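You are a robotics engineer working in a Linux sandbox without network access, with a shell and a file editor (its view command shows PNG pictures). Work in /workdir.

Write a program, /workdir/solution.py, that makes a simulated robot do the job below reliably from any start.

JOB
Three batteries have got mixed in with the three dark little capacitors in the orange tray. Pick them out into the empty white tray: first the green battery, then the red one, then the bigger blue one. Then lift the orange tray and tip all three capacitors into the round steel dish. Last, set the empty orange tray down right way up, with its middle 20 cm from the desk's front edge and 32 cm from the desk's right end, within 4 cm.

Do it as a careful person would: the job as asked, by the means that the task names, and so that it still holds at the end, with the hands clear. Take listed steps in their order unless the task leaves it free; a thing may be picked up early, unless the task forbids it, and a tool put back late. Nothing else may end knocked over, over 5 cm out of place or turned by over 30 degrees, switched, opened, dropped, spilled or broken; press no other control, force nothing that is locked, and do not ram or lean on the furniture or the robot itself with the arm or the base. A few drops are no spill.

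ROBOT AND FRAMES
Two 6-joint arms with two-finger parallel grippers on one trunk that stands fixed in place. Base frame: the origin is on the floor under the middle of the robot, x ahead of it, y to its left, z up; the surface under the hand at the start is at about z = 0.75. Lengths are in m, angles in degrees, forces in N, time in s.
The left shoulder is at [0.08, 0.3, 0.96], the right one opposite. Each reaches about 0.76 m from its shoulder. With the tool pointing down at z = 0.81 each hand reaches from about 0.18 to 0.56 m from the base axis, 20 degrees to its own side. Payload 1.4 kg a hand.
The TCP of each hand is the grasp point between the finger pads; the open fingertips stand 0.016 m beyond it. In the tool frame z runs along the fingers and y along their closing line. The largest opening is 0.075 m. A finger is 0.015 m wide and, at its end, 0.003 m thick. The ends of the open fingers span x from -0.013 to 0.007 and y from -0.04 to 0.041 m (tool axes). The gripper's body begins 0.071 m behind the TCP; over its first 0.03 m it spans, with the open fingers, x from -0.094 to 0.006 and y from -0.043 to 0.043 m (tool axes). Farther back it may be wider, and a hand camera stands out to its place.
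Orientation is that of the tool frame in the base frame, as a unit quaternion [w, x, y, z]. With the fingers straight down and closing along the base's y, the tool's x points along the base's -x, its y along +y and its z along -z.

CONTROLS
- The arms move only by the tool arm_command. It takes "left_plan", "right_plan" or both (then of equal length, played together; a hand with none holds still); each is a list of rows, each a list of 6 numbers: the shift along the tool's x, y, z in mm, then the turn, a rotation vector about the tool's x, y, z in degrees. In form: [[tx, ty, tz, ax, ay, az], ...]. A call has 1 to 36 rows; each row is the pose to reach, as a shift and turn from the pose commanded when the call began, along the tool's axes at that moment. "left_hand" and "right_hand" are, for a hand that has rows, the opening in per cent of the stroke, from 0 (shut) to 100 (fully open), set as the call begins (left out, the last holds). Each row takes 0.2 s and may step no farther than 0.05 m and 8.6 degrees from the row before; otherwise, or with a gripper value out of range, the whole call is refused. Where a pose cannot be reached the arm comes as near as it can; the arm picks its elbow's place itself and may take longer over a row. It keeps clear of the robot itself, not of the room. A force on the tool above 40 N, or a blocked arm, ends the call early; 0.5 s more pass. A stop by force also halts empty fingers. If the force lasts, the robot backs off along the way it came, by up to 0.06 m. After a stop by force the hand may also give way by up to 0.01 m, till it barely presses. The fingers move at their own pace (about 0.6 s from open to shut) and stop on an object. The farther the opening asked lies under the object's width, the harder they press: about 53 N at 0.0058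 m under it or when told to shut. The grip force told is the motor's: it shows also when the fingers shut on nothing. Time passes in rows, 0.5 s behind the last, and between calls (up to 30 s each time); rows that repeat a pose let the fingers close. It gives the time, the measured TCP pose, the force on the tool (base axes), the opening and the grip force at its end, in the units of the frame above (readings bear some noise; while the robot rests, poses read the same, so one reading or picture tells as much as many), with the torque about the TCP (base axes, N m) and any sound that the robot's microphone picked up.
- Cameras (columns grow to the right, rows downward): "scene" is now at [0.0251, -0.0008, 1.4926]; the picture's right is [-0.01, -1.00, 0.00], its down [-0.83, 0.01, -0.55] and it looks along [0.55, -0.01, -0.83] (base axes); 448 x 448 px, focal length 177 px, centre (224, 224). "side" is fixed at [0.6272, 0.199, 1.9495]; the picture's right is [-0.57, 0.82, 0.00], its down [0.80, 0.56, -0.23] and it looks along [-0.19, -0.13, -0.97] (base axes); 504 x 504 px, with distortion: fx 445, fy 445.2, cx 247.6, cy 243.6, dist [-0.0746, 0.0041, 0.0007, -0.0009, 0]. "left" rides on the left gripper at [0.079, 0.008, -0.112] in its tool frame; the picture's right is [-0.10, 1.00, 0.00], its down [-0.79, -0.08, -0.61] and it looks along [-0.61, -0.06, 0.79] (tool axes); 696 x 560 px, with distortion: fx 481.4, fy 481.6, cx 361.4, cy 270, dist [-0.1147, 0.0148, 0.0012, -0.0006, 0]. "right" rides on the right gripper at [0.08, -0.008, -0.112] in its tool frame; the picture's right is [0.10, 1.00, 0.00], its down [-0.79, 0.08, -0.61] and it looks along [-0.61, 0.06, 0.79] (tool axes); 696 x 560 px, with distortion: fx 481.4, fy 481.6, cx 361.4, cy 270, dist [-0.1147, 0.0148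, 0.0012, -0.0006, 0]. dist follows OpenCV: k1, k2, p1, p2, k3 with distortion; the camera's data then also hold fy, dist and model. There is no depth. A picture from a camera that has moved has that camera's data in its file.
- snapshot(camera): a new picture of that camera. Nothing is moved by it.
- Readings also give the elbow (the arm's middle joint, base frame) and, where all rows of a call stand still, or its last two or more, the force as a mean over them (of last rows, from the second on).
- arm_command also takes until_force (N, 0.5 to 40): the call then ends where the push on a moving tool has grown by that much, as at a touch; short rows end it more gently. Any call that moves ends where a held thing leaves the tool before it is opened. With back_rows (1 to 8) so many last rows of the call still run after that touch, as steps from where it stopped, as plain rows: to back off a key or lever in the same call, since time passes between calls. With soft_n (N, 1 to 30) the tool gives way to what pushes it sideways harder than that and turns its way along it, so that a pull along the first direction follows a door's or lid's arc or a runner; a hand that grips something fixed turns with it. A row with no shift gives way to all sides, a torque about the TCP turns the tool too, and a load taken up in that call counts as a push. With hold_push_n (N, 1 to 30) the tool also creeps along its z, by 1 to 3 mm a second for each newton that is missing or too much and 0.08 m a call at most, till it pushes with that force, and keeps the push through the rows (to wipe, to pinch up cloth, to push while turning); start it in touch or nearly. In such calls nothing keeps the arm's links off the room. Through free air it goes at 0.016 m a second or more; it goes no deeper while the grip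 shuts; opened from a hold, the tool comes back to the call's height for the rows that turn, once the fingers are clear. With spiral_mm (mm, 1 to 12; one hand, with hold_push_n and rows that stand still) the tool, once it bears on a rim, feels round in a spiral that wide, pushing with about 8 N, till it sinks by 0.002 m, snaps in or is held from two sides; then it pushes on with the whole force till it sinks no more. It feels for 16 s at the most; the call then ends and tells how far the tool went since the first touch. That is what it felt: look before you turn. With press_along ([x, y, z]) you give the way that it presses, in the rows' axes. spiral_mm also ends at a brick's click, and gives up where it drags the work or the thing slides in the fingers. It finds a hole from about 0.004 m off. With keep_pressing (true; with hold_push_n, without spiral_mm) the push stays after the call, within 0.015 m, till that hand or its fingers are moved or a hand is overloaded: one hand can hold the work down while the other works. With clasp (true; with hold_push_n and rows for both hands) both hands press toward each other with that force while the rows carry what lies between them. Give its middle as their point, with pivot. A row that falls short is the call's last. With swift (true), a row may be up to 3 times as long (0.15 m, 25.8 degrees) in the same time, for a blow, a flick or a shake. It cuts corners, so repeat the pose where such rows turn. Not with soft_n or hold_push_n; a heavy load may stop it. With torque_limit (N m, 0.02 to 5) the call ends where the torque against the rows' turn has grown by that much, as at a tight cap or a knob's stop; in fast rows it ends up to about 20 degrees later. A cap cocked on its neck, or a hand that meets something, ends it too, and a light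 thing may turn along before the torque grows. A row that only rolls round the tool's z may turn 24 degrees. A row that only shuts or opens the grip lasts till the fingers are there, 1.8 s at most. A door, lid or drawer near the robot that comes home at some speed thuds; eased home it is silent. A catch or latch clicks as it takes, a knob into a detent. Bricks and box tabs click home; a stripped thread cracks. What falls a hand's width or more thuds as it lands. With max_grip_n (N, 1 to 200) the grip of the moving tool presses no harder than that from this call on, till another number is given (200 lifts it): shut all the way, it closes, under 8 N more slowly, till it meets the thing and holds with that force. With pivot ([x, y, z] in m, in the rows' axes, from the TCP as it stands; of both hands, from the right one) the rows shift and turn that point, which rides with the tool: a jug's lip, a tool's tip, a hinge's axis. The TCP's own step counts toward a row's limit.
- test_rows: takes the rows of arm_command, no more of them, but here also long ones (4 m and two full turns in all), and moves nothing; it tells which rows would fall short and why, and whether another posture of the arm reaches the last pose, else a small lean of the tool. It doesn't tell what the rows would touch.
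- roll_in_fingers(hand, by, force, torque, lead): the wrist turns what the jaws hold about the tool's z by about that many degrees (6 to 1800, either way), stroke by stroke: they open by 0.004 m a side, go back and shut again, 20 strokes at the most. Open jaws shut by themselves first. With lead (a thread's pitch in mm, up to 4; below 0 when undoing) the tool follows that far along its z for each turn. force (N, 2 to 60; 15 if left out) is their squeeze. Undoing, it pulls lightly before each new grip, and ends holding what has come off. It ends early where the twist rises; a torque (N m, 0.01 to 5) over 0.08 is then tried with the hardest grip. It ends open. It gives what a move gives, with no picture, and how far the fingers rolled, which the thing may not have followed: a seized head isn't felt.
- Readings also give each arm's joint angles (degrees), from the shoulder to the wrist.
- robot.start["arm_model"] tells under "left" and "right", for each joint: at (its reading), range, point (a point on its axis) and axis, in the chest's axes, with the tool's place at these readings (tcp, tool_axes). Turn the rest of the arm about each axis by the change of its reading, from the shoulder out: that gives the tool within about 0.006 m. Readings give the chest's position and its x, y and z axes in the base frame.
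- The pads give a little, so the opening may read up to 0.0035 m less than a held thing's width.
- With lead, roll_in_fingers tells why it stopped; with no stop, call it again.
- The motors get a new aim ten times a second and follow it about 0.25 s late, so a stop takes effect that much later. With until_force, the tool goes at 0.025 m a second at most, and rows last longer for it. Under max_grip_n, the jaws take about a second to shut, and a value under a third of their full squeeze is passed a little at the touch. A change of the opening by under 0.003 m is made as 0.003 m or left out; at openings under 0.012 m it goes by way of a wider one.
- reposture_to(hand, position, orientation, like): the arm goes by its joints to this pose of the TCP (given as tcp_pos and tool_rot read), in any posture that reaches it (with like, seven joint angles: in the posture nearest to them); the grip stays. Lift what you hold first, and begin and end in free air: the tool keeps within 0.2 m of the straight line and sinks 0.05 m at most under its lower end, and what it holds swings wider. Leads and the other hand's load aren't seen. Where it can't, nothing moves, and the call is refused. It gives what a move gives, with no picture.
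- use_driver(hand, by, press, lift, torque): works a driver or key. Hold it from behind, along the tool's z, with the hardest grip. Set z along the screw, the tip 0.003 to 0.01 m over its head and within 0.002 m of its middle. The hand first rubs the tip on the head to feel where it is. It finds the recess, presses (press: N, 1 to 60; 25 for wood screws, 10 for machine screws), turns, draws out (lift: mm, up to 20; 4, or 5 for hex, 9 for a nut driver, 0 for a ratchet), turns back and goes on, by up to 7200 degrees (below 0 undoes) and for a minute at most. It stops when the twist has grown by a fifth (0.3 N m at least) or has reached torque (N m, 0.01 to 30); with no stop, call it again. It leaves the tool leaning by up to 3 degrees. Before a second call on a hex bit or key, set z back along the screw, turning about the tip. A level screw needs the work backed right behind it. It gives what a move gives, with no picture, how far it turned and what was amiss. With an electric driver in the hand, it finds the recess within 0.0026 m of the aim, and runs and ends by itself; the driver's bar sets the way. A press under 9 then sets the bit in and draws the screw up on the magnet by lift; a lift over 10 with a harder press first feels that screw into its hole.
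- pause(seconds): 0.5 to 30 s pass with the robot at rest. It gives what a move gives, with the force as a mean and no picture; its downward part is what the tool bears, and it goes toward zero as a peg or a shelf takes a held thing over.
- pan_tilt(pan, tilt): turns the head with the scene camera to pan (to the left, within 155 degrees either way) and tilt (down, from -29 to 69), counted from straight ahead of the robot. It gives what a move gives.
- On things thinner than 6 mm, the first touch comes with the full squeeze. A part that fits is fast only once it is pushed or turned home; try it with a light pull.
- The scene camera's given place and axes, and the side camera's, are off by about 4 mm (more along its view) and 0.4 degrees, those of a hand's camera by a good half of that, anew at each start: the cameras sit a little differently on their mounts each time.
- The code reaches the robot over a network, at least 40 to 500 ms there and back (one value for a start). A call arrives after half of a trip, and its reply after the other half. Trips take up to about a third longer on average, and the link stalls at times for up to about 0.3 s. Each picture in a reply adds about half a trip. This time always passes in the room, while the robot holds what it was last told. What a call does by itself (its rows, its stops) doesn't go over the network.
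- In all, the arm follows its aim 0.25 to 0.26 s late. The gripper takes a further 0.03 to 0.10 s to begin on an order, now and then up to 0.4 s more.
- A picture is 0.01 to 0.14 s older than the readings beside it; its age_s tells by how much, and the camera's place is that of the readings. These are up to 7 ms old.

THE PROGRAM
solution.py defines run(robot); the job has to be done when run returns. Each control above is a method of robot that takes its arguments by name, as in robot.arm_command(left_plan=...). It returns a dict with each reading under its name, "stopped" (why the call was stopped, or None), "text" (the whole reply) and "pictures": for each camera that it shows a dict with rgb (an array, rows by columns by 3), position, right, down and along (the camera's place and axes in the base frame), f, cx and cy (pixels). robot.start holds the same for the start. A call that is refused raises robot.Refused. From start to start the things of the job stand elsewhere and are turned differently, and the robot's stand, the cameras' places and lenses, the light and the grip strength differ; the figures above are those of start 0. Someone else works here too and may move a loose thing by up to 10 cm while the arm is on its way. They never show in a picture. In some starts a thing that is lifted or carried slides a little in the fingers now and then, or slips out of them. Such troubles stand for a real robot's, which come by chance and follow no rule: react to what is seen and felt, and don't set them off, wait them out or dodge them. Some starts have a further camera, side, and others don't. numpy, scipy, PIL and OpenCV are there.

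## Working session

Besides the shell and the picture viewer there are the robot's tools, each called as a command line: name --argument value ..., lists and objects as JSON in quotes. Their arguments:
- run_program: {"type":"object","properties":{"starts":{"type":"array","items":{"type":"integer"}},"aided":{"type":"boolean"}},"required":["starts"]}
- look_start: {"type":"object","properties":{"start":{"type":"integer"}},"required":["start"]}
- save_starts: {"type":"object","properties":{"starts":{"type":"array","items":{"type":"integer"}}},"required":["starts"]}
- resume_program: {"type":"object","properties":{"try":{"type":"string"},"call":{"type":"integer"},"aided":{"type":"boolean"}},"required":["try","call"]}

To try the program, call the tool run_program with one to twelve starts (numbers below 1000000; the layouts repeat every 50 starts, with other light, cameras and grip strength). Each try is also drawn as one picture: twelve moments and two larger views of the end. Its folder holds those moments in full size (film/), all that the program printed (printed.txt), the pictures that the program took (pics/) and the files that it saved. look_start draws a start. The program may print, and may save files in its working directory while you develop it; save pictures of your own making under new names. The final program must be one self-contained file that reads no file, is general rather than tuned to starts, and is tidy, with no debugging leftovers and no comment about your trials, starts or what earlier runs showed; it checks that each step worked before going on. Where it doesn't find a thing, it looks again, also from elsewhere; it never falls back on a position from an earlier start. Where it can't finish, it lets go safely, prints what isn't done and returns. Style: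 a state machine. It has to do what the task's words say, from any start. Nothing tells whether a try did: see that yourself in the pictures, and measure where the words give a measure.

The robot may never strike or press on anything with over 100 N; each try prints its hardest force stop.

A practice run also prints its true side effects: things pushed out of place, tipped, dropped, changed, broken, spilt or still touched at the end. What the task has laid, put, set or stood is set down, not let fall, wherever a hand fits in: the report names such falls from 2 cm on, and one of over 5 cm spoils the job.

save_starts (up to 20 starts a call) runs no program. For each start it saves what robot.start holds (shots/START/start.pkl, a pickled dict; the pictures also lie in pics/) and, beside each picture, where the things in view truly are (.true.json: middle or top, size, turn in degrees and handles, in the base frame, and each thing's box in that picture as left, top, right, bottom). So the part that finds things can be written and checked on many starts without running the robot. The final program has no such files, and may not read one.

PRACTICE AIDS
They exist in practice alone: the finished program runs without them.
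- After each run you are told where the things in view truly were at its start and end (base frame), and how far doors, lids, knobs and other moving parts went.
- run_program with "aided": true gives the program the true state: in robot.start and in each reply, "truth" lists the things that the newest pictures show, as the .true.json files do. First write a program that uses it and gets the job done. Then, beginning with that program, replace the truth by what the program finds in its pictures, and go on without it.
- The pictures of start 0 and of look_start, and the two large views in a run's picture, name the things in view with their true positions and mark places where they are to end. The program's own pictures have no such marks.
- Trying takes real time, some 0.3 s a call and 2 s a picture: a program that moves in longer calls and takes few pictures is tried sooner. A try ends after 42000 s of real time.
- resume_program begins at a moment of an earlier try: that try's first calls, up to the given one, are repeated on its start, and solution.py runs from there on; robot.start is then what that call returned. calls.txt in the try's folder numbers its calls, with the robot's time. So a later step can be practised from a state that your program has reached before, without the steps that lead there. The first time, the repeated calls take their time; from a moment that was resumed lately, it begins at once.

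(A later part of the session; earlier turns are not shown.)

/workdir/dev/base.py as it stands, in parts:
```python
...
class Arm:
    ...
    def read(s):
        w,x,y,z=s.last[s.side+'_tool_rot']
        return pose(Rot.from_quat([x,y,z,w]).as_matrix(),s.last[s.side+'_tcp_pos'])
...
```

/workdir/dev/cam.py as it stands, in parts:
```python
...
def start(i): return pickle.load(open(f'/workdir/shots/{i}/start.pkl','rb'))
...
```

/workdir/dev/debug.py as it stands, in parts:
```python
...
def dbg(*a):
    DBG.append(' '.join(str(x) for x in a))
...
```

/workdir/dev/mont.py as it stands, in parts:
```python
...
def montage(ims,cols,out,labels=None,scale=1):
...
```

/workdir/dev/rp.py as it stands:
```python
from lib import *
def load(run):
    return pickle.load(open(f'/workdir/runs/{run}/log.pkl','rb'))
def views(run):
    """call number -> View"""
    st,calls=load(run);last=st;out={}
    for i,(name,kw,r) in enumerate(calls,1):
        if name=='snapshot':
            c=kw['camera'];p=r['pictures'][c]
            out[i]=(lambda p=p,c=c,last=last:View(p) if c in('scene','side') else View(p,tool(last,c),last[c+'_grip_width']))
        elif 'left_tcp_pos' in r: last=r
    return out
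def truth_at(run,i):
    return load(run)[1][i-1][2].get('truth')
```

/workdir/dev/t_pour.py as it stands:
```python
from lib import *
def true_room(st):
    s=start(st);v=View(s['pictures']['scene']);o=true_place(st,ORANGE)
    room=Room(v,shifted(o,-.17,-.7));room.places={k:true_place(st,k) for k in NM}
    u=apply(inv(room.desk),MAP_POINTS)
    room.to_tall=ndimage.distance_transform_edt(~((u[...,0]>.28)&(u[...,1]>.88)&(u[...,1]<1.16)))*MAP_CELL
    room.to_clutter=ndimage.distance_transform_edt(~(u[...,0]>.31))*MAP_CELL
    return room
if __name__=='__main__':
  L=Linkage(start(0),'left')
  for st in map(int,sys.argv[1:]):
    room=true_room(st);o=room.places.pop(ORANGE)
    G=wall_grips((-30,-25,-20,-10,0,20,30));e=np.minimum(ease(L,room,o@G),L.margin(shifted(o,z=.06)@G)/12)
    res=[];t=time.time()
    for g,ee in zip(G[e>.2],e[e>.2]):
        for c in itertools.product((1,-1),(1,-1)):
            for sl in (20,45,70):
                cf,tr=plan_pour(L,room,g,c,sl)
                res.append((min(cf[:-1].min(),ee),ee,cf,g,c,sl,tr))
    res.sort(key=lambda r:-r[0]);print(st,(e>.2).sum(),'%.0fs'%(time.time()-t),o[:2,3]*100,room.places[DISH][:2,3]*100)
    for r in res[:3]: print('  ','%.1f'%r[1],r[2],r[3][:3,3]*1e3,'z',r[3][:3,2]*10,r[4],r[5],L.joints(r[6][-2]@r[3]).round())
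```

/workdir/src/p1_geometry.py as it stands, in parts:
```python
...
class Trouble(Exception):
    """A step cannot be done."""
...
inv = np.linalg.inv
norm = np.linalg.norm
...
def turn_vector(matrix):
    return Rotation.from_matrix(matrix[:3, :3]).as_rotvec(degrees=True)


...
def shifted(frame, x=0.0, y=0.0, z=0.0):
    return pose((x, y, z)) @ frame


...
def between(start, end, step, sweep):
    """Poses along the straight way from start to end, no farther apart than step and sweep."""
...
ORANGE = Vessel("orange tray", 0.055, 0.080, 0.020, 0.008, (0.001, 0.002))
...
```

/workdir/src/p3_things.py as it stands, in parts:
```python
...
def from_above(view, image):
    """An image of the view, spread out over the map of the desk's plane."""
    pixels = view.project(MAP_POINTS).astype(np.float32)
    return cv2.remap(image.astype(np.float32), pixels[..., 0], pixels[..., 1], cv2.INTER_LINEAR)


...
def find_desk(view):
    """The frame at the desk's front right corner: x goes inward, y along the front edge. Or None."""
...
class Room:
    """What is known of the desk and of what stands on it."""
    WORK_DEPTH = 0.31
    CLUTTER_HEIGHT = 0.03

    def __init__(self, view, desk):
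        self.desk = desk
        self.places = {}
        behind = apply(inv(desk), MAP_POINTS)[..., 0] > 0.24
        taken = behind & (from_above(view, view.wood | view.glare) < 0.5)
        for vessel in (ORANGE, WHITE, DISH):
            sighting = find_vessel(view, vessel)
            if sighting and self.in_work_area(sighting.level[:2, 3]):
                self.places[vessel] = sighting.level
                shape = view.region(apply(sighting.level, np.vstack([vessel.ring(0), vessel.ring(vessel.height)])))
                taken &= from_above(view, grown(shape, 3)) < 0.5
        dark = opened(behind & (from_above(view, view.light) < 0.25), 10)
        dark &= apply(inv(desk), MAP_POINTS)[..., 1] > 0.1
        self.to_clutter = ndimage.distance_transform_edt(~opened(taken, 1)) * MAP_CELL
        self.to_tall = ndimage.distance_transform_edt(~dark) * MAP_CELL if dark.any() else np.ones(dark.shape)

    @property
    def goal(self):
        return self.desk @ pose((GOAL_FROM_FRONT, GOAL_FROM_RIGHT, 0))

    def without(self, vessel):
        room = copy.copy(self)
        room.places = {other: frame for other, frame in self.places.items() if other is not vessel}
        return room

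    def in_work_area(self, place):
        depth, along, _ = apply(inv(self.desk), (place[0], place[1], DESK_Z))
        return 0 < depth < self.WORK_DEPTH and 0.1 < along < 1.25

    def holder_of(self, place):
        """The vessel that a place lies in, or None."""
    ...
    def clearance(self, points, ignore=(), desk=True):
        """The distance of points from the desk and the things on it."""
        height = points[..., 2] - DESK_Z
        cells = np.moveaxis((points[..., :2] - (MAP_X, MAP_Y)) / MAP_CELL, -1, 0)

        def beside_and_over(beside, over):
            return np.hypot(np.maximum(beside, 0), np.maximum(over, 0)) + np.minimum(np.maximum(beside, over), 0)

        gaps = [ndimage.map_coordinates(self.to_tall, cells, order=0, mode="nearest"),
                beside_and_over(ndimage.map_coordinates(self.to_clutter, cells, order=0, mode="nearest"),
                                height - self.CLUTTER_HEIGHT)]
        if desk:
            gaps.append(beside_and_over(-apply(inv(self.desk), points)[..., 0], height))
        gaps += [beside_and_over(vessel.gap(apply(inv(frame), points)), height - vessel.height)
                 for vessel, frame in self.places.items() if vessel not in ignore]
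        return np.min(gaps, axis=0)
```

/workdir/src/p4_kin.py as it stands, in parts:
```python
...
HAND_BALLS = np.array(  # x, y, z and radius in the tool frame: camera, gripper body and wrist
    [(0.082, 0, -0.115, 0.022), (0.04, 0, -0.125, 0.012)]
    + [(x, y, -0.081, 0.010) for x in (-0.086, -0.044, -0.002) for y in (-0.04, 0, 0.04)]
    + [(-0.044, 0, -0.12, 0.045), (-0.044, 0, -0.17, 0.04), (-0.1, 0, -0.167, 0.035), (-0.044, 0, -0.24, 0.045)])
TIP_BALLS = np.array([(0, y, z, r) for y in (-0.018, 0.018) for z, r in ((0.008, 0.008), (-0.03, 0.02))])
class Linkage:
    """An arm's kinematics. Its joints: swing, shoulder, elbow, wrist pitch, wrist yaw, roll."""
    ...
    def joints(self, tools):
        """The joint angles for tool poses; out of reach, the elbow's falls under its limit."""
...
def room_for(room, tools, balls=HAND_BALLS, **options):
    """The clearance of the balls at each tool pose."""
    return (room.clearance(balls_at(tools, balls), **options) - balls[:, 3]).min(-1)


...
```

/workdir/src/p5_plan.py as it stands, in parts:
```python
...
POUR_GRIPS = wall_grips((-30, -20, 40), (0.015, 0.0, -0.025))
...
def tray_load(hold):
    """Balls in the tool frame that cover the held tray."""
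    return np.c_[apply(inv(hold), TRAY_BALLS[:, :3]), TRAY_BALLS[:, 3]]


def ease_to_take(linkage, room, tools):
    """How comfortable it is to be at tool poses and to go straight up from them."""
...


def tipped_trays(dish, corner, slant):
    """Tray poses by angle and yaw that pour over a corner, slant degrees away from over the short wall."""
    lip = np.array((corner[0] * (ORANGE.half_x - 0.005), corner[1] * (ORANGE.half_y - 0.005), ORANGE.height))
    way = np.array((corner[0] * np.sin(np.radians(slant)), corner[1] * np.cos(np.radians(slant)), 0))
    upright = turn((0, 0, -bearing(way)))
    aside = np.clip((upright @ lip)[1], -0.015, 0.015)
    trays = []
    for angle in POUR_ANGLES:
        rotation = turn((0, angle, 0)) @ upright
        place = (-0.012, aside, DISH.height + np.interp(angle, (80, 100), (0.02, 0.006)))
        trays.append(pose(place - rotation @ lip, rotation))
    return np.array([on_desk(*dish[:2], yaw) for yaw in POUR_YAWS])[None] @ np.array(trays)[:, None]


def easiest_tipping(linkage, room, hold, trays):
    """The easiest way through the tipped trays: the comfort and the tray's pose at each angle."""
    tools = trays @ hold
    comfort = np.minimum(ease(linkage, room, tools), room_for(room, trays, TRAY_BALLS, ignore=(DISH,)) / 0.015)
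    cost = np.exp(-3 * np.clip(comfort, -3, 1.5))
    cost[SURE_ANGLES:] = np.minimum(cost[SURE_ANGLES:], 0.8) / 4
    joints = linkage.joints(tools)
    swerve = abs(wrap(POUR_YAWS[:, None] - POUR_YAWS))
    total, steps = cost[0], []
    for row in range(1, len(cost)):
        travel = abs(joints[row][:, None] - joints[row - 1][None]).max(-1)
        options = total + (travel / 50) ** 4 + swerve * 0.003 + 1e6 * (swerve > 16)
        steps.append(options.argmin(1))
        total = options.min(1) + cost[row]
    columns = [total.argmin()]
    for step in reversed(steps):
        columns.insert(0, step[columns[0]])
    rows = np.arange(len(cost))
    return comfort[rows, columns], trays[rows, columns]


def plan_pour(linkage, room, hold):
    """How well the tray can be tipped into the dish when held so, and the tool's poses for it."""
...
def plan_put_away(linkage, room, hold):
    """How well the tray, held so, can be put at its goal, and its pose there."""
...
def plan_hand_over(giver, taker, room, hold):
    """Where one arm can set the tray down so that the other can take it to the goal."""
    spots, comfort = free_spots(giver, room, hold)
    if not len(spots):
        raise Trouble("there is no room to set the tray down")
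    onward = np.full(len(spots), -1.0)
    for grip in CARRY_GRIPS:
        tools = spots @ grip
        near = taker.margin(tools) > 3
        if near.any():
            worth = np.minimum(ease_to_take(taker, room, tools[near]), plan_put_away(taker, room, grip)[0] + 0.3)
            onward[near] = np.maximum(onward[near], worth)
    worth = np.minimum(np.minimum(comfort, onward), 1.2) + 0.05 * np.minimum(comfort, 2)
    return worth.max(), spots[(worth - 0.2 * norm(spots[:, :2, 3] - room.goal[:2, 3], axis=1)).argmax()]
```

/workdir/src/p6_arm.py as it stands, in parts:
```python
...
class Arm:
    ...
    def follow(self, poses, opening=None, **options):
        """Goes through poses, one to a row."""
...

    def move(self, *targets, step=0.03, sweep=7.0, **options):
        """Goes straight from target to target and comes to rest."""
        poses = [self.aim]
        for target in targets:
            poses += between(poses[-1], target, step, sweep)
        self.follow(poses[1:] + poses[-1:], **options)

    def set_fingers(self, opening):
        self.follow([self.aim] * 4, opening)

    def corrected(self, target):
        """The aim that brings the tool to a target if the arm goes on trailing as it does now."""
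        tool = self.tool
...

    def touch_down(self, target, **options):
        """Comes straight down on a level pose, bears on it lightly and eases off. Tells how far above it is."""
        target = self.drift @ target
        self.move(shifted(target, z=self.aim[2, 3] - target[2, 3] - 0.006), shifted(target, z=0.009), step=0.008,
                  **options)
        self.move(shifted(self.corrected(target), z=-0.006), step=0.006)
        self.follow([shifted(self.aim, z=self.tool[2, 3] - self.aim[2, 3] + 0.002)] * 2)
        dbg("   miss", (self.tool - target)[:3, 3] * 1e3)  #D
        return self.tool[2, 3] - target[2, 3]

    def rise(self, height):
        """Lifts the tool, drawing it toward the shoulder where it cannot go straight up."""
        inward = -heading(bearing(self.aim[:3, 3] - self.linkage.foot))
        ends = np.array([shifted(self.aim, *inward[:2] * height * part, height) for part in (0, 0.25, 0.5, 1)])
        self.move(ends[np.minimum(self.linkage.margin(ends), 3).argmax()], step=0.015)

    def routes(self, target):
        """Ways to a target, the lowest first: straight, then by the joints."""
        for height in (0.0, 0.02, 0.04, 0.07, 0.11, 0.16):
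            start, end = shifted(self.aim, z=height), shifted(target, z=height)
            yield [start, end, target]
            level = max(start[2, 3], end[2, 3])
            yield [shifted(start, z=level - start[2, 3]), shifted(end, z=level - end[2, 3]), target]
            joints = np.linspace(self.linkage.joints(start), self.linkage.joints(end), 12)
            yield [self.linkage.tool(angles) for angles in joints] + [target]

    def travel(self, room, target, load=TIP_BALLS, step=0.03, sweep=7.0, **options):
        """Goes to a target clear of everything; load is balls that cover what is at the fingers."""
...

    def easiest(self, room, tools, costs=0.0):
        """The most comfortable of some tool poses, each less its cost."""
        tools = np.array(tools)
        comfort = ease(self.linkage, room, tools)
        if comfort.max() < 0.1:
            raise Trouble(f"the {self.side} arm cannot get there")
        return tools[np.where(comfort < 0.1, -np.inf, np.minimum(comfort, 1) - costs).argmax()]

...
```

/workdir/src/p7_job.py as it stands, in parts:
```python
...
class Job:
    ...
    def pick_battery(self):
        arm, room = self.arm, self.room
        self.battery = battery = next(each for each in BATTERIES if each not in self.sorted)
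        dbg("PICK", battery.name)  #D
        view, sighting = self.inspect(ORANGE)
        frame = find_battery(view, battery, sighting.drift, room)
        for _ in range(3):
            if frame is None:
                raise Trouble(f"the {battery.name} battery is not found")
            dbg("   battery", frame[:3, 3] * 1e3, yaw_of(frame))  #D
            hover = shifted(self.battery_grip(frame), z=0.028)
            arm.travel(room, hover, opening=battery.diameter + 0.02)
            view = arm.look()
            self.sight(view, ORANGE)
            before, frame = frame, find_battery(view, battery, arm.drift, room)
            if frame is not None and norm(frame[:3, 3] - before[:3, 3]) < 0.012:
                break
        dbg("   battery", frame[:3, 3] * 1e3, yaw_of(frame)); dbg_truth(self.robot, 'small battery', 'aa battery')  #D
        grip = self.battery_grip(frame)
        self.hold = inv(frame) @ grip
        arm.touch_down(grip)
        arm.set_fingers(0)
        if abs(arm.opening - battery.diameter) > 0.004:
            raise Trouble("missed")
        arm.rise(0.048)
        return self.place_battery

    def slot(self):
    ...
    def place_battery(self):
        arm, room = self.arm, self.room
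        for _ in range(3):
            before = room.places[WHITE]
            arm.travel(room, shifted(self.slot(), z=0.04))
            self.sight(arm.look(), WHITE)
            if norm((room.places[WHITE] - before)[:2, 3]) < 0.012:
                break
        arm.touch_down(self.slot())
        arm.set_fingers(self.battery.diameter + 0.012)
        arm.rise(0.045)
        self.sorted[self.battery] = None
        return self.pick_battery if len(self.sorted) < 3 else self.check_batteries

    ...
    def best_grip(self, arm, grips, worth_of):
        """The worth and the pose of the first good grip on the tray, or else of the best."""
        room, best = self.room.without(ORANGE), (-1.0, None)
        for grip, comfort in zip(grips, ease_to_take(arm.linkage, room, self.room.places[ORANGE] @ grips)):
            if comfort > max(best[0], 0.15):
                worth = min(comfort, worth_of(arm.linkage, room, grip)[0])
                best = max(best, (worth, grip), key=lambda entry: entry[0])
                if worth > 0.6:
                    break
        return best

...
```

run_program --starts '[6,1,2,3]' --aided true

```text
start 6: the program ran to its end; ended at 117 s after 70 calls; force stops 0; side effects: cap tray is still touched; picture: runs/009_start6/film.png
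truly, at the start (base frame, m): small battery middle [0.555, 0.14, 0.759], turned 0.0 degrees; battery tray middle [0.555, 0.314, 0.758], turned -138.0 degrees; small battery middle [0.555, 0.1, 0.759], turned 0.0 degrees; aa battery middle [0.555, 0.06, 0.761], turned 0.0 degrees; capacitor tray middle [0.57, 0.1, 0.76], turned -90.0 degrees; steel parts dish middle [0.647, -0.095, 0.771], turned -20.0 degrees; capacitor middle [0.605, 0.149, 0.759], turned -90.0 degrees; capacitor middle [0.605, 0.064, 0.76], turned -90.0 degrees; bare desk strip top [0.53, -0.03, 0.75], turned -90.0 degrees; power resistor middle [0.736, -0.408, 0.758], turned -84.0 degrees; parts tray middle [0.785, -0.37, 0.758], turned -92.0 degrees; power resistor middle [0.78, -0.41, 0.758], turned -89.0 degrees; plastic jug middle [0.634, 0.637, 0.818], turned -10.0 degrees; precision screwdriver middle [0.773, -0.521, 0.756], turned -6.0 degrees; case screw middle [0.752, 0.058, 0.756], turned 50.0 degrees
truly, at the end (base frame, m): small battery middle [0.548, 0.341, 0.759], turned 0.0 degrees; battery tray middle [0.554, 0.314, 0.758], turned -138.0 degrees; small battery middle [0.546, 0.316, 0.759], turned 0.0 degrees; aa battery middle [0.533, 0.28, 0.761], turned 0.0 degrees; capacitor tray middle [0.565, 0.094, 0.796], turned -89.0 degrees; steel parts dish middle [0.647, -0.095, 0.771], turned -20.0 degrees; capacitor middle [0.597, 0.144, 0.793], turned -95.0 degrees; capacitor middle [0.601, 0.104, 0.792], turned -93.0 degrees; capacitor middle [0.598, 0.059, 0.794], turned -90.0 degrees; bare desk strip top [0.53, -0.03, 0.75], turned -90.0 degrees; screw tray middle [0.775, 0.05, 0.756], turned -94.0 degrees; battery cover middle [0.9, 0.04, 0.752], turned -78.0 degrees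; spare circuit board middle [0.91, -0.07, 0.754], turned -82.0 degrees; tumbler middle [0.95, 0.17, 0.796], turned -90.0 degrees
Not done: the left arm finds no clear way

start 1: the program ran to its end; ended at 200 s after 118 calls; force stops 0; side effects: none; picture: runs/009_start1/film.png
truly, at the start (base frame, m): small battery middle [0.455, 0.14, 0.759], turned 0.0 degrees; battery tray middle [0.453, 0.36, 0.758], turned 106.0 degrees; small battery middle [0.455, 0.1, 0.759], turned 0.0 degrees; aa battery middle [0.455, 0.06, 0.761], turned 0.0 degrees; capacitor tray middle [0.47, 0.1, 0.76], turned -90.0 degrees; steel parts dish middle [0.41, -0.1, 0.771], turned -90.0 degrees; capacitor middle [0.505, 0.149, 0.759], turned -90.0 degrees; capacitor middle [0.508, 0.109, 0.758], turned -90.0 degrees; capacitor middle [0.505, 0.064, 0.76], turned -90.0 degrees; bare desk strip top [0.43, -0.03, 0.75], turned -90.0 degrees; glass fuse middle [0.642, -0.302, 0.757], turned -98.0 degrees; power resistor middle [0.636, -0.408, 0.758], turned -84.0 degrees; blown fuse middle [0.682, -0.304, 0.757], turned -88.0 degrees; parts tray middle [0.685, -0.37, 0.758], turned -92.0 degrees; power resistor middle [0.68, -0.41, 0.758], turned -89.0 degrees; precision screwdriver middle [0.673, -0.521, 0.756], turned -6.0 degrees
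truly, at the end (base frame, m): small battery middle [0.441, 0.393, 0.759], turned 2.0 degrees; battery tray middle [0.452, 0.354, 0.758], turned 107.0 degrees; small battery middle [0.444, 0.352, 0.759], turned -3.0 degrees; aa battery middle [0.43, 0.329, 0.761], turned 0.0 degrees; capacitor tray middle [0.501, -0.298, 0.76], turned -87.0 degrees; steel parts dish middle [0.41, -0.1, 0.771], turned -90.0 degrees; capacitor middle [0.428, -0.15, 0.769], turned 37.0 degrees; capacitor middle [0.43, -0.083, 0.775], turned 168.0 degrees; capacitor middle [0.437, -0.082, 0.77], turned -110.0 degrees; bare desk strip top [0.43, -0.03, 0.75], turned -90.0 degrees; plastic jug middle [0.534, 0.637, 0.818], turned -10.0 degrees; computer power button middle [0.605, 0.497, 1.121], slid to -0.0 (shut 0.0, open 0.002)
truly, parts that move: computer power button slides from 0 (shut) to 2 (open) mm: -0 at the start, -0 to -0 on the way, -0 at the end
off goal [  3.8 -10.7]

start 2: the program ran to its end; ended at 174 s after 115 calls; force stops 0; side effects: parts dish was pushed out of place; cap tray is still touched; picture: runs/009_start2/film.png
truly, at the start (base frame, m): small battery middle [0.555, 0.19, 0.759], turned 0.0 degrees; battery tray middle [0.57, 0.383, 0.758], turned 28.0 degrees; small battery middle [0.555, 0.15, 0.759], turned 0.0 degrees; aa battery middle [0.555, 0.11, 0.761], turned 0.0 degrees; capacitor tray middle [0.57, 0.15, 0.76], turned -90.0 degrees; steel parts dish middle [0.563, -0.029, 0.771], turned 99.0 degrees; capacitor middle [0.605, 0.199, 0.759], turned -90.0 degrees; capacitor middle [0.605, 0.114, 0.76], turned -90.0 degrees; bare desk strip top [0.53, 0.02, 0.75], turned -90.0 degrees; power resistor middle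 [0.736, -0.358, 0.758], turned -84.0 degrees; power resistor middle [0.78, -0.36, 0.758], turned -89.0 degrees; blown fuse middle [0.782, -0.254, 0.757], turned -88.0 degrees; parts tray middle [0.785, -0.32, 0.758], turned -92.0 degrees; precision screwdriver middle [0.773, -0.471, 0.756], turned -6.0 degrees; case screw middle [0.752, 0.108, 0.756], turned 50.0 degrees; precision screwdriver middle [0.783, -0.504, 0.756], turned 3.0 degrees
truly, at the end (base frame, m): small battery middle [0.561, 0.418, 0.759], turned 2.0 degrees; battery tray middle [0.57, 0.384, 0.758], turned 28.0 degrees; small battery middle [0.564, 0.381, 0.759], turned 1.0 degrees; aa battery middle [0.55, 0.355, 0.761], turned 0.0 degrees; capacitor tray middle [0.619, -0.239, 0.805], turned -88.0 degrees; steel parts dish middle [0.588, -0.239, 0.775], turned 84.0 degrees; capacitor middle [0.576, -0.187, 0.779], turned -4.0 degrees; capacitor middle [0.572, -0.239, 0.773], turned -13.0 degrees; capacitor middle [0.57, -0.208, 0.778], turned -80.0 degrees; bare desk strip top [0.53, 0.02, 0.75], turned -90.0 degrees; power resistor middle [0.736, -0.358, 0.758], turned -84.0 degrees; glass fuse middle [0.742, -0.252, 0.757], turned -98.0 degrees; power resistor middle [0.78, -0.36, 0.758], turned -89.0 degrees; parts tray middle [0.785, -0.32, 0.758], turned -92.0 degrees; blown fuse middle [0.782, -0.254, 0.757], turned -88.0 degrees; precision screwdriver middle [0.773, -0.471, 0.756], turned -6.0 degrees
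truly, parts that move: computer power button slides from 0 (shut) to 2 (open) mm: -0 at the start, -0 to -0 on the way, -0 at the end
Not done: the right arm was stopped: it fell short

start 3: the program ran to its end; ended at 179 s after 120 calls; force stops 0; side effects: none; picture: runs/009_start3/film.png
truly, at the start (base frame, m): small battery middle [0.555, 0.19, 0.759], turned 0.0 degrees; battery tray middle [0.575, 0.369, 0.758], turned 96.0 degrees; small battery middle [0.555, 0.15, 0.759], turned 0.0 degrees; aa battery middle [0.555, 0.11, 0.761], turned 0.0 degrees; capacitor tray middle [0.57, 0.15, 0.76], turned -90.0 degrees; steel parts dish middle [0.547, -0.06, 0.771], turned -90.0 degrees; capacitor middle [0.605, 0.199, 0.759], turned -90.0 degrees; capacitor middle [0.605, 0.114, 0.76], turned -90.0 degrees; bare desk strip top [0.53, 0.02, 0.75], turned -90.0 degrees; power resistor middle [0.736, -0.358, 0.758], turned -84.0 degrees; glass fuse middle [0.742, -0.252, 0.757], turned -98.0 degrees; power resistor middle [0.78, -0.36, 0.758], turned -89.0 degrees; blown fuse middle [0.782, -0.254, 0.757], turned -88.0 degrees; parts tray middle [0.785, -0.32, 0.758], turned -92.0 degrees; precision screwdriver middle [0.773, -0.471, 0.756], turned -6.0 degrees; case screw middle [0.752, 0.108, 0.756], turned 50.0 degrees
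truly, at the end (base frame, m): small battery middle [0.559, 0.398, 0.759], turned 1.0 degrees; battery tray middle [0.575, 0.369, 0.758], turned 96.0 degrees; small battery middle [0.566, 0.373, 0.759], turned 0.0 degrees; aa battery middle [0.558, 0.341, 0.761], turned 0.0 degrees; capacitor tray middle [0.612, -0.244, 0.76], turned -90.0 degrees; steel parts dish middle [0.547, -0.06, 0.771], turned -90.0 degrees; capacitor middle [0.571, -0.042, 0.769], turned 135.0 degrees; capacitor middle [0.529, -0.064, 0.779], turned -69.0 degrees; capacitor middle [0.51, -0.049, 0.77], turned -1.0 degrees; bare desk strip top [0.53, 0.02, 0.75], turned -90.0 degrees
off goal [11.4 -9.7]
```

```bash
cd /workdir; awk '/^POUR/{p=1} p' runs/009_start2/dbg.txt | grep -v snap | cut -c1-150; echo; awk '/^TAKE/{p=1} p' runs/009_start6/dbg.txt | grep -v snap| cut -c1-150 | tail -14
```

```text
POUR
   pour 0.9 7
  #69 l n36 t106.2 aim[608.5 -11.9 898.8] lag[-1.9  4.9 -2.8] [0.9 0.9 1. ] w2.4 F[-11.8   5.9  -1.7] m33 
  #70 l n1 t107.0 aim[608.5 -11.9 898.8] lag[-1.6  4.9 -1.8] [0.8 0.6 1. ] w2.4 F[-6.4  3.3 -1.1] m33 
    TRUE capacitor tray [596. -48. 867.] -160.0 76
    TRUE capacitor [605. -13. 825.] -156.0 76
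    TRUE capacitor [592. -25. 799.] -160.0 76
    TRUE capacitor [595. -14. 804.] -148.0 81
   held 0.94 [-1.7 -1.6  1.8] [-0.3 -2.7  0. ]
  #73 l n8 t109.8 aim[600.2  -9.2 892.8] lag[ 2.8  1.8 -5.1] [0.6 0.4 1.2] w2.4 F[ 6.7 -3.1 -0.5] m50 
    TRUE capacitor tray [589. -48. 858.] -140.0 86
    TRUE capacitor [608. -21. 814.] -137.0 86
    TRUE capacitor [597. -34. 788.] -140.0 86
    TRUE capacitor [601. -22. 792.] -122.0 91
  #75 l n8 t112.3 aim[593.7  -3.9 884.2] lag[ 1.7 -0.1 -0.7] [0.2 0.1 0.4] w2.4 F[ 2.9 -1.6  0.9] m56 
    TRUE capacitor tray [576. -46. 858.] -115.0 97
    TRUE capacitor [604. -27. 814.] -110.0 100
    TRUE capacitor [595. -43. 788.] -115.0 97
    TRUE capacitor [600. -32. 791.] -102.0 102
  #77 l n5 t114.2 aim[585.3   4.4 880.9] lag[ 1.  -2.1  0.3] [ 0.2 -0.3 -0.2] w2.4 F[ 2.  -1.3 -0.2] m46 
    TRUE capacitor tray [570. -42. 856.] -96.0 105
    TRUE capacitor [601. -27. 814.] -87.0 111
    TRUE capacitor [596. -46. 789.] -96.0 105
    TRUE capacitor [600. -34. 792.] -87.0 111
  #79 l n5 t116.1 aim[578.3  11.4 876.8] lag[ 0.7 -1.2  2.1] [ 0.6 -0.1  0.2] w2.4 F[0.8 0.2 0.7] m29 
    TRUE capacitor tray [565. -35. 855.] -85.0 112
    TRUE capacitor [558.   8. 769.] -30.0 45
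    TRUE capacitor [593. -40. 789.] -85.0 97
    TRUE capacitor [585. -22. 771.] -48.0 137
  #81 l n4 t117.8 aim[573.6  16.2 873.1] lag[ 0.3 -1.7  2.4] [ 0.3 -0.1  0.2] w2.4 F[ 1.  -0.6  2.2] m18 
    TRUE capacitor tray [563. -31. 853.] -80.0 117
    TRUE capacitor [558.   8. 769.] -30.0 45
    TRUE capacitor [583. -19. 770.] -46.0 135
  #83 l n4 t119.5 aim[569.1  20.7 868.9] lag[ 2.7 -1.7 10.4] [ 0.1 -0.7  0.2] w2.4 F[-0.4 -0.4  4.1] m7 
    TRUE capacitor tray [563. -27. 858.] -75.0 123
    TRUE capacitor [558.   8. 769.] -30.0 45
    TRUE capacitor [583. -19. 770.] -46.0 135
  #85 l n11 t122.6 aim[608.5 -11.9 898.8] lag[-2.3  3.5 -1.5] [ 0.5 -0.2 -0.3] w2.4 F[-7.9  4.1 -0.5] m33 
SET DOWN
   spot 1.294555010978399 [505.9 165.2] 0.2864765102770556
  #86 l n27 t129.5 aim[450.9 185.1 806.8] lag[-0.2  1.5 -0.1] [ 1.3 -0.3 -0.4] w2.4 F[0.3 0.2 1.1] m29 
   held 1.0 [1.2 0.  3.6] [-0.4 -2.9 -0.1]
  #88 l n4 t131.2 aim[452.8 188.4 788.1] lag[ 0.5  1.1 -0. ] [1.4 0.  0.2] w2.4 F[-0.3 -0.4  1.5] m30 
  #89 l n4 t132.7 aim[452.4 187.4 773.1] lag[0.3 1.2 3.7] [ 0.9 -0.3  0.2] w2.4 F[-3.1 -1.1  2.5] m31 
  #90 l n2 t133.7 aim[452.4 187.4 778.8] lag[ 0.2  1.1 -1.3] [ 0.9 -0.1  0.1] w2.4 F[-0.4 -1.3  0.4] m31 
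   miss [-0.2  0.1 -1.6]
  #91 l n4 t135.4 aim[452.4 187.4 778.8] lag[ 0.2  1.  -0.5] [ 0.7 -0.2  0.2] w20.3 F[ 0.4 -0.7  0.6] m31 
  #92 l n5 t137.0 aim[452.4 187.4 828.8] lag[-3.9  0.7 -8.5] [0.7 1.  0.1] w20.3 F[-0.3 -0.2 -0.6] m31 
CHECK TRAY
  #93 l n4 t138.4 aim[505.8 180.5 882.8] lag[-1.   0.7  3. ] [-0.5 -0.8 -0.3] w74.5 F[-6.   0.6 -0.4] m25 
   sight orange tray [511.1 156.8] yaw 0.6 s1.00 d3.4 e[ 1.  -3.4  4.2]
    TRUE capacitor tray [506. 160. 760.] -93.0 0
  #95 l n18 t143.1 aim[491.1 -19.4 861.6] lag[-1.2  0.9  4.8] [-0.5  0.1  0.4] w74.5 F[-6.4  4.9 -0.5] m15 
   sight steel dish [559.7 -46.4] yaw 75.4 s1.00 d0.8 e[-4.1 -5.2 11.4]
    TRUE steel parts dish [563. -29. 771.] 100.0 0
    TRUE capacitor [538.  18. 769.] 11.0 45
    TRUE capacitor [547. -34. 768.] 2.0 135
    TRUE capacitor [537.  -4. 770.] -65.0 135
TAKE TRAY
  #97 l n15 t147.2 aim[220. 460. 940.] lag[-1.1  0.  -1.9] [ 0.  -0.1  0.1] w74.5 F[-1.6 -1.5 -1.3] m22 
  #98 r n18 t151.4 aim[488.2 -63.5 861.6] lag[-0.5  1.   3.1] [ 0.6 -0.3 -0.5] w74.9 F[-8.  -5.  -0.1] m42 
   sight steel dish [563.9 -17.4] yaw 75.8 s0.97 d0.9 e[ 1.6 -4.1  6.5]
    TRUE steel parts dish [563. -29. 771.] 100.0 0
  #100 r n8 t154.1 aim[426.3 121.4 847.1] lag[-1.   0.3  3.6] [ 0.4 -0.1  0.5] w74.9 F[-0.3  0.2  0.4] m28 
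   sight orange tray [502.5 177.7] yaw -4.2 s0.99 d1.4 e[ 3.7 -4.  12.4]
    TRUE capacitor tray [506. 160. 760.] -93.0 0
   grip 0.6648802496002612 [ -8.5 -78.5  20.5] [ 5.7  0.  -8.2]
  #102 r n5 t156.2 aim[488.2 100.  805.5] lag[-0.8  1.4  4.8] [ 0.5 -0.4  0.3] w26.6 F[-5.3 -6.8 -0.7] m11 
   sight orange tray [504.5 177.2] yaw 175.8 s1.00 d1.7 e[ 3.5 -4.2 14.1]
    TRUE capacitor tray [506. 160. 760.] -93.0 0
  #104 r n4 t158.0 aim[493.1 102.  793.9] lag[-2.4  0.9 -4.9] [-0.   0.5  0.3] w26.6 F[ 5.8  7.2 -0.2] m26 
  #105 r n3 t159.3 aim[495.5 101.1 783.8] lag[-0.   3.4  6.5] [ 0.7 -0.2  0.3] w26.6 F[0.2 1.6 1.4] m26 
  #106 r n2 t160.3 aim[495.5 101.1 792.3] lag[-1.2  2.1 -2.2] [0.2 0.2 0.3] w26.6 F[ 0.2 -0.4  0.3] m26 
   miss [1.2 1.2 5.2]
  #107 r n4 t162.0 aim[495.5 101.1 792.3] lag[-0.5  1.1 -1.7] [ 0.1 -0.1  0.1] w2.4 F[4.2 5.1 0.6] m26 
  #108 r n5 t163.6 aim[495.5 101.1 842.3] lag[ -5.5  -5.  -18.1] [-1.6  1.4  0.1] w2.4 F[-0.2  0.1 -2.7] m20 
   held 0.95 [ 6.1  0.8 -2.1] [-0.6  1.3 -0.2]
    TRUE capacitor tray [501. 157. 791.] -93.0 2
SET DOWN
   spot 1.0 [ 597.9 -234.4] 0.2864765102770556
  #110 r n25 t169.6 aim[ 595.9 -313.7  807.5] lag[ 8.4 -0.3 17.5] [-0.6 -2.2 -0.3] w2.4 F[-0.5  0.1  2.3] m58 
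   held 0.81 [ 8.2  0.  -0.3] [ 0.1 -6.5  0.5]
  #112 r n4 t171.4 aim[ 606.7 -310.7  799.5] lag[10.5 -2.6 21.3] [-0.9 -3.4 -0.2] w2.4 F[-6.9  0.4  3.2] m51 
  #113 r n8 t173.7 aim[ 596.2 -308.1  763.3] lag[23.8 -5.2 52.6] [-0.3 -6.7 -0.1] w2.4 F[-5.7 -0.8 13.8] m51 

   grip 0.65 [-53.5  19.3  22.9] [-0.  -5.  -8.7]
  #60 l n17 t104.7 aim[520.  111.7 807.9] lag[-3.1  0.2 -8.2] [ 0.7  0.8 -0.5] w26.2 F[ 4.7 -1.2 -1.3] m18 
   sight orange tray [574.5  93.8] yaw 1.7 s1.00 d1.1 e[-2.   0.1  1.8]
    TRUE capacitor tray [571.  93. 760.] -89.0 0
  #62 l n5 t107.2 aim[520.5 110.6 783.6] lag[ 1.6 -0.3  5.5] [ 0.4 -0.6 -0.2] w26.2 F[-2.9 -0.3  2.6] m17 
  #63 l n5 t109.1 aim[518.8 110.8 763.2] lag[ 3.1 -1.3 11.2] [-0.2 -1.  -0.2] w25.9 F[-4.4 -0.2  3.6] m17 
  #64 l n2 t110.3 aim[518.8 110.8 776.4] lag[ 2.8 -2.1 -0.8] [-0.3 -0.9 -0.2] w26.2 F[ 1.5 -0.4 -1.3] m17 
   miss [ 1.1 -1.9  1. ]
  #65 l n4 t112.2 aim[518.8 110.8 776.4] lag[ 1.1 -2.  -1. ] [-0.3 -0.4 -0.2] w2.6 F[-2.3  0.4 -0.2] m17 
  #66 l n5 t114.1 aim[518.8 110.8 826.4] lag[ -5.5  -0.3 -12. ] [ 0.1  2.1 -0.1] w2.6 F[ 0.9 -0.3 -3.3] m17 
   held 0.97 [-0.9 -1.7  0.7] [ 0.2 -1.1  0. ]
    TRUE capacitor tray [565.  94. 796.] -89.0 3
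POUR
   pour 0.65 7
```

View /workdir/runs/009_start2/film.png

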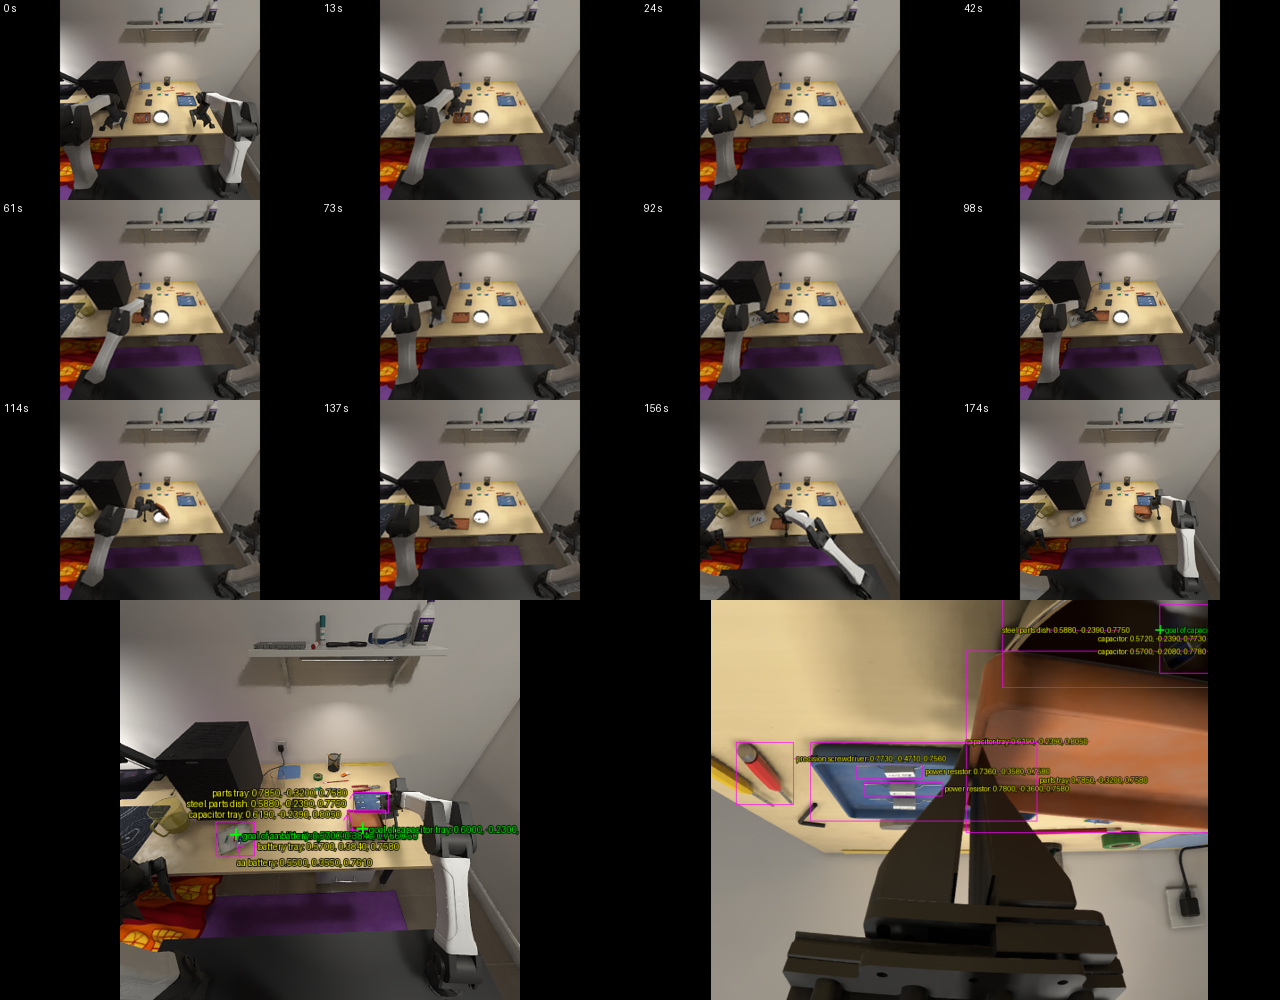

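```bash
cd /workdir; cat >> src/p4_kin.py <<'E'


DETOURS = np.array(list(itertools.product(np.arange(0, 0.19, 0.015), np.arange(0, 0.13, 0.02))))  # up, inward


def cheapest_chain(first, links):
    """The cost and the columns of the cheapest way through rows; a link gives the costs [to, from] of a row."""
    total, steps = first, []
    for link in links:
        options = total + link
        steps.append(options.argmin(1))
        total = options.min(1)
    columns = [total.argmin()]
    for step in reversed(steps):
        columns.insert(0, step[columns[0]])
    return total.min(), columns


def plan_route(linkage, room, start, end, balls, wanted):
    """A way between tool poses that bulges up and toward the shoulder to keep the wanted clearance, or None."""
    straight = [start] + between(start, end, 0.015, 5)
    by_joints = [linkage.tool(angles) for angles in np.linspace(*linkage.joints(np.array([start, end])), len(straight))]
    jump = 1e9 * (abs(DETOURS[:, None] - DETOURS).max(-1) > 0.021)
    ends_only = 1e9 * DETOURS.any(1)
    best = (1e3, None)
    for line in (straight, by_joints):
        line = np.array([start] * 10 + line[1:-1] + [end] * 10)
        inward = linkage.foot[:2] - line[:, :2, 3]
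        tools = np.repeat(line[:, None], len(DETOURS), 1)
        tools[..., :2, 3] += (inward / norm(inward, axis=1, keepdims=True))[:, None] * DETOURS[:, 1:]
        tools[..., 2, 3] += DETOURS[:, 0]
        clear, margin = room_for(room, tools, balls), linkage.margin(tools)
        barred = (clear < min(0.006, clear[[0, -1], 0].min() - 0.003)) | (margin < min(2, margin[[0, -1], 0].min() - 1))
        toll = 1 + 60 * np.maximum(1 - clear / wanted, 0) ** 2 + 15 * np.maximum(1 - margin / 12, 0) ** 2 + 1e6 * barred
        links = []
        for row in range(1, len(line)):
            swing = norm(turn_vector(line[row - 1, :3, :3].T @ line[row, :3, :3])) * 0.002
            length = np.hypot(norm(tools[row, :, None, :3, 3] - tools[row - 1, :, :3, 3], axis=-1), swing)
            links.append(length * (toll[row][:, None] + toll[row - 1]) / 2 + jump)
        links[-1] += ends_only[:, None]
        cost, columns = cheapest_chain(ends_only, links)
        if cost < 0.8 * best[0]:
            best = (cost, tools[np.arange(len(line)), columns])
    return best[1]


def paced(poses, step, sweep):
    """Poses along a chain of poses, evenly spaced by step or sweep at the most, without its first."""
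    fine = [poses[0]]
    for tool in poses[1:]:
        fine += between(fine[-1], tool, step / 5, sweep / 5)
    gone = np.cumsum([max(norm((after - before)[:3, 3]) / step, norm(turn_vector(inv(before) @ after)) / sweep)
                      for before, after in zip(fine, fine[1:])])
    marks = np.linspace(0, gone[-1], int(np.ceil(gone[-1])) + 1)[1:-1]
    return [fine[1 + abs(gone - mark).argmin()] for mark in marks] + [poses[-1]]
E
python3 - <<'E'
p='/workdir/src/p5_plan.py';s=open(p).read()
a=s.index("    total, steps = cost[0], []");b=s.index("    rows = np.arange(len(cost))")
s=s[:a]+'''    links = [cost[row][:, None] + (abs(joints[row][:, None] - joints[row - 1]).max(-1) / 50) ** 4
             + swerve * 0.003 + 1e6 * (swerve > 16) for row in range(1, len(cost))]
    columns = cheapest_chain(cost[0], links)[1]
'''+s[b:]
s=s.replace("np.interp(angle, (80, 100), (0.02, 0.006))","np.interp(angle, (80, 100), (0.025, 0.010))")
s=s.replace("aside = np.clip((upright @ lip)[1], -0.015, 0.015)","aside = np.clip((upright @ lip)[1], -0.008, 0.008)")
s=s.replace("place = (-0.012, aside","place = (-0.008, aside")
s=s.replace("worth = np.minimum(ease_to_take(taker, room, tools[near]), plan_put_away(taker, room, grip)[0] + 0.3)","worth = np.minimum(ease_to_take(taker, room, tools[near]), 2 * plan_put_away(taker, room, grip)[0] + 0.3)")
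s=s.replace("np.minimum(np.minimum(comfort, onward), 1.2) + 0.05 * np.minimum(comfort, 2)","np.minimum(np.minimum(comfort, onward), 1.8) + 0.05 * np.minimum(comfort, 2)")
open(p,'w').write(s)

p='/workdir/src/p3_things.py';s=open(p).read()
s=s.replace('''        gaps = [ndimage.map_coordinates(self.to_tall''','''        gaps = [points[..., 0] - self.TRUNK_FRONT, ndimage.map_coordinates(self.to_tall''')
s=s.replace("    CLUTTER_HEIGHT = 0.03\n","    CLUTTER_HEIGHT = 0.03\n    TRUNK_FRONT = 0.08\n")
open(p,'w').write(s)

p='/workdir/src/p6_arm.py';s=open(p).read()
a=s.index("    def routes(self");b=s.index("    def easiest(")
s=s[:a]+'''    def travel(self, room, target, load=TIP_BALLS, wanted=0.045, step=0.03, sweep=6.5, **options):
        """Goes to a level pose clear of everything; load is balls that cover what is at the fingers."""
        rise = self.errors[2]
        route = plan_route(self.linkage, room, shifted(self.aim, z=-rise), target, np.vstack([HAND_BALLS, load]), wanted)
        if route is None:
            raise Trouble(f"the {self.side} arm finds no clear way")
        self.move(*shifted(route, z=rise), step=step, sweep=sweep, **options)

'''+s[b:]
a=s.index("        poses = [self.aim]\n        for target in targets");b=s.index("    def set_fingers")
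s=s[:a]+'''        self.follow(paced([self.aim, *targets], step, sweep) + [targets[-1]], **options)

'''+s[b:]
s=s.replace("def move(self, *targets, step=0.03, sweep=7.0,","def move(self, *targets, step=0.03, sweep=6.5,")
a=s.index("    def touch_down(");b=s.index("    def rise(")
s=s[:a]+'''    def touch_down(self, target):
        """Comes straight down on a level pose, bears on it lightly and eases off. Tells how far above it is."""
        target = self.drift @ target
        self.move(shifted(target, z=max(self.aim[2, 3] - target[2, 3], 0.02)), shifted(target, z=0.008), step=0.008)
        trailing = np.clip(self.lag, 0.005, 0.009)
        aim = self.corrected(target)
        for depth in (0.006, 0.011, 0.016):
            self.move(shifted(aim, z=target[2, 3] - aim[2, 3] - trailing - depth), step=0.006)
            if self.lag > trailing + 0.003:
                break
        self.follow([shifted(self.aim, z=self.lag + 0.002)] * 2)
        dbg("   miss", (self.tool - target)[:3, 3] * 1e3)  #D
        return self.tool[2, 3] - target[2, 3]

'''+s[b:]
s=s.replace('''    @property
    def drift(self):''','''    @property
    def lag(self):
        """How far the tool is above its aim."""
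        return self.tool[2, 3] - self.aim[2, 3]

    @property
    def drift(self):''')
open(p,'w').write(s)
p='/workdir/src/p7_job.py';s=open(p).read()
s=s.replace("arm.travel(room, shifted(self.slot(), z=0.04))","arm.travel(room, shifted(self.slot(), z=0.042), wanted=0.022)")
s=s.replace("arm.travel(room, hover, opening=battery.diameter + 0.02)","arm.travel(room, hover, wanted=0.02, opening=battery.diameter + 0.02)")
s=s.replace("                if worth > 0.6:","                if worth > (0.95 if self.poured else 0.6):")
open(p,'w').write(s)
E
cd dev; cat > t_route.py <<'E'
from t_pour import *
L=Linkage(start(0),'left');R=Linkage(start(0),'right')
for st in map(int,sys.argv[1:]):
    room=true_room(st);o=room.places.pop(ORANGE);g=POUR_GRIPS[0];t=time.time()
    w,tools=plan_pour(L,room,g);balls=np.vstack([HAND_BALLS,tray_load(g)])
    r=plan_route(L,room,shifted(o@g,z=.05),tools[0],balls,.045);t=time.time()-t
    if r is None: print(st,'none');continue
    P=np.array(paced(r,.015,4));T=P@inv(g);down=-T[:,2,:3]
    print(st,len(P),'%.1fs'%t,'clear %.0f'%(room_for(room,P[3:-3],balls).min()*1e3),'margin %.0f'%L.margin(P).min(),'zmax %.0f'%(T[:,2,3].max()*1e3),'tilt',np.degrees(np.arccos(T[::5,2,2])).round(),'slant',np.degrees(np.arctan2(-down[::5,0],-down[::5,1])).round())
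E
python3 t_route.py 0 1 2 6 7 8 35 42 46; python3 - <<'E'
from rp import *
ims=[]
for r in ('009_start1','009_start2','009_start6','008_start0'):
    v=views(r)[3]();room=Room(v,find_desk(v))
    im=np.dstack([from_above(v,v.rgb[...,k]) for k in (2,1,0)]).astype(np.uint8)
    im[room.to_clutter==0]//=2;im[room.to_clutter==0,1]+=100;im[room.to_tall==0]=(0,0,200);ims.append(im[::-1,::-1])
montage(ims,2,'m1.png',scale=1.3)
E
```

```text
0 36 0.3s clear 52 margin 35 zmax 942 tilt [ 0. 11. 25. 38. 51. 63. 73. 80.] slant [-180.   72.   65.   57.   49.   40.   29.   20.]
1 37 0.3s clear 46 margin 19 zmax 943 tilt [ 2. 16. 29. 42. 53. 64. 73. 80.] slant [84. 76. 69. 61. 52. 43. 32. 20.]
2 35 0.3s clear 51 margin 25 zmax 942 tilt [ 0. 11. 25. 39. 52. 64. 75.] slant [-180.   68.   61.   54.   46.   37.   27.]
6 58 0.3s clear 48 margin 20 zmax 949 tilt [ 2. 16. 28. 40. 52. 61. 70. 76. 80. 82. 81. 80.] slant [ 76.  67.  57.  47.  36.  24.  10.  -5. -21. -39. -58. -70.]
7 36 0.3s clear 51 margin 36 zmax 942 tilt [ 0. 13. 27. 40. 52. 64. 74. 80.] slant [-180.   71.   64.   56.   48.   39.   29.   20.]
8 36 0.3s clear 51 margin 29 zmax 942 tilt [ 0. 13. 27. 40. 52. 64. 74. 80.] slant [-180.   71.   64.   56.   48.   39.   29.   20.]
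35 34 0.3s clear 51 margin 19 zmax 941 tilt [ 0. 11. 25. 40. 53. 65. 76.] slant [-180.   65.   58.   51.   43.   34.   24.]
42 50 0.4s clear 46 margin 18 zmax 949 tilt [ 0. 12. 23. 35. 46. 55. 64. 71. 76. 79.] slant [-180.   82.   73.   63.   53.   42.   31.   18.    4.  -11.]
46 37 0.3s clear 46 margin 28 zmax 943 tilt [ 2. 16. 29. 42. 53. 64. 73. 80.] slant [84. 76. 69. 61. 52. 43. 32. 20.]
```

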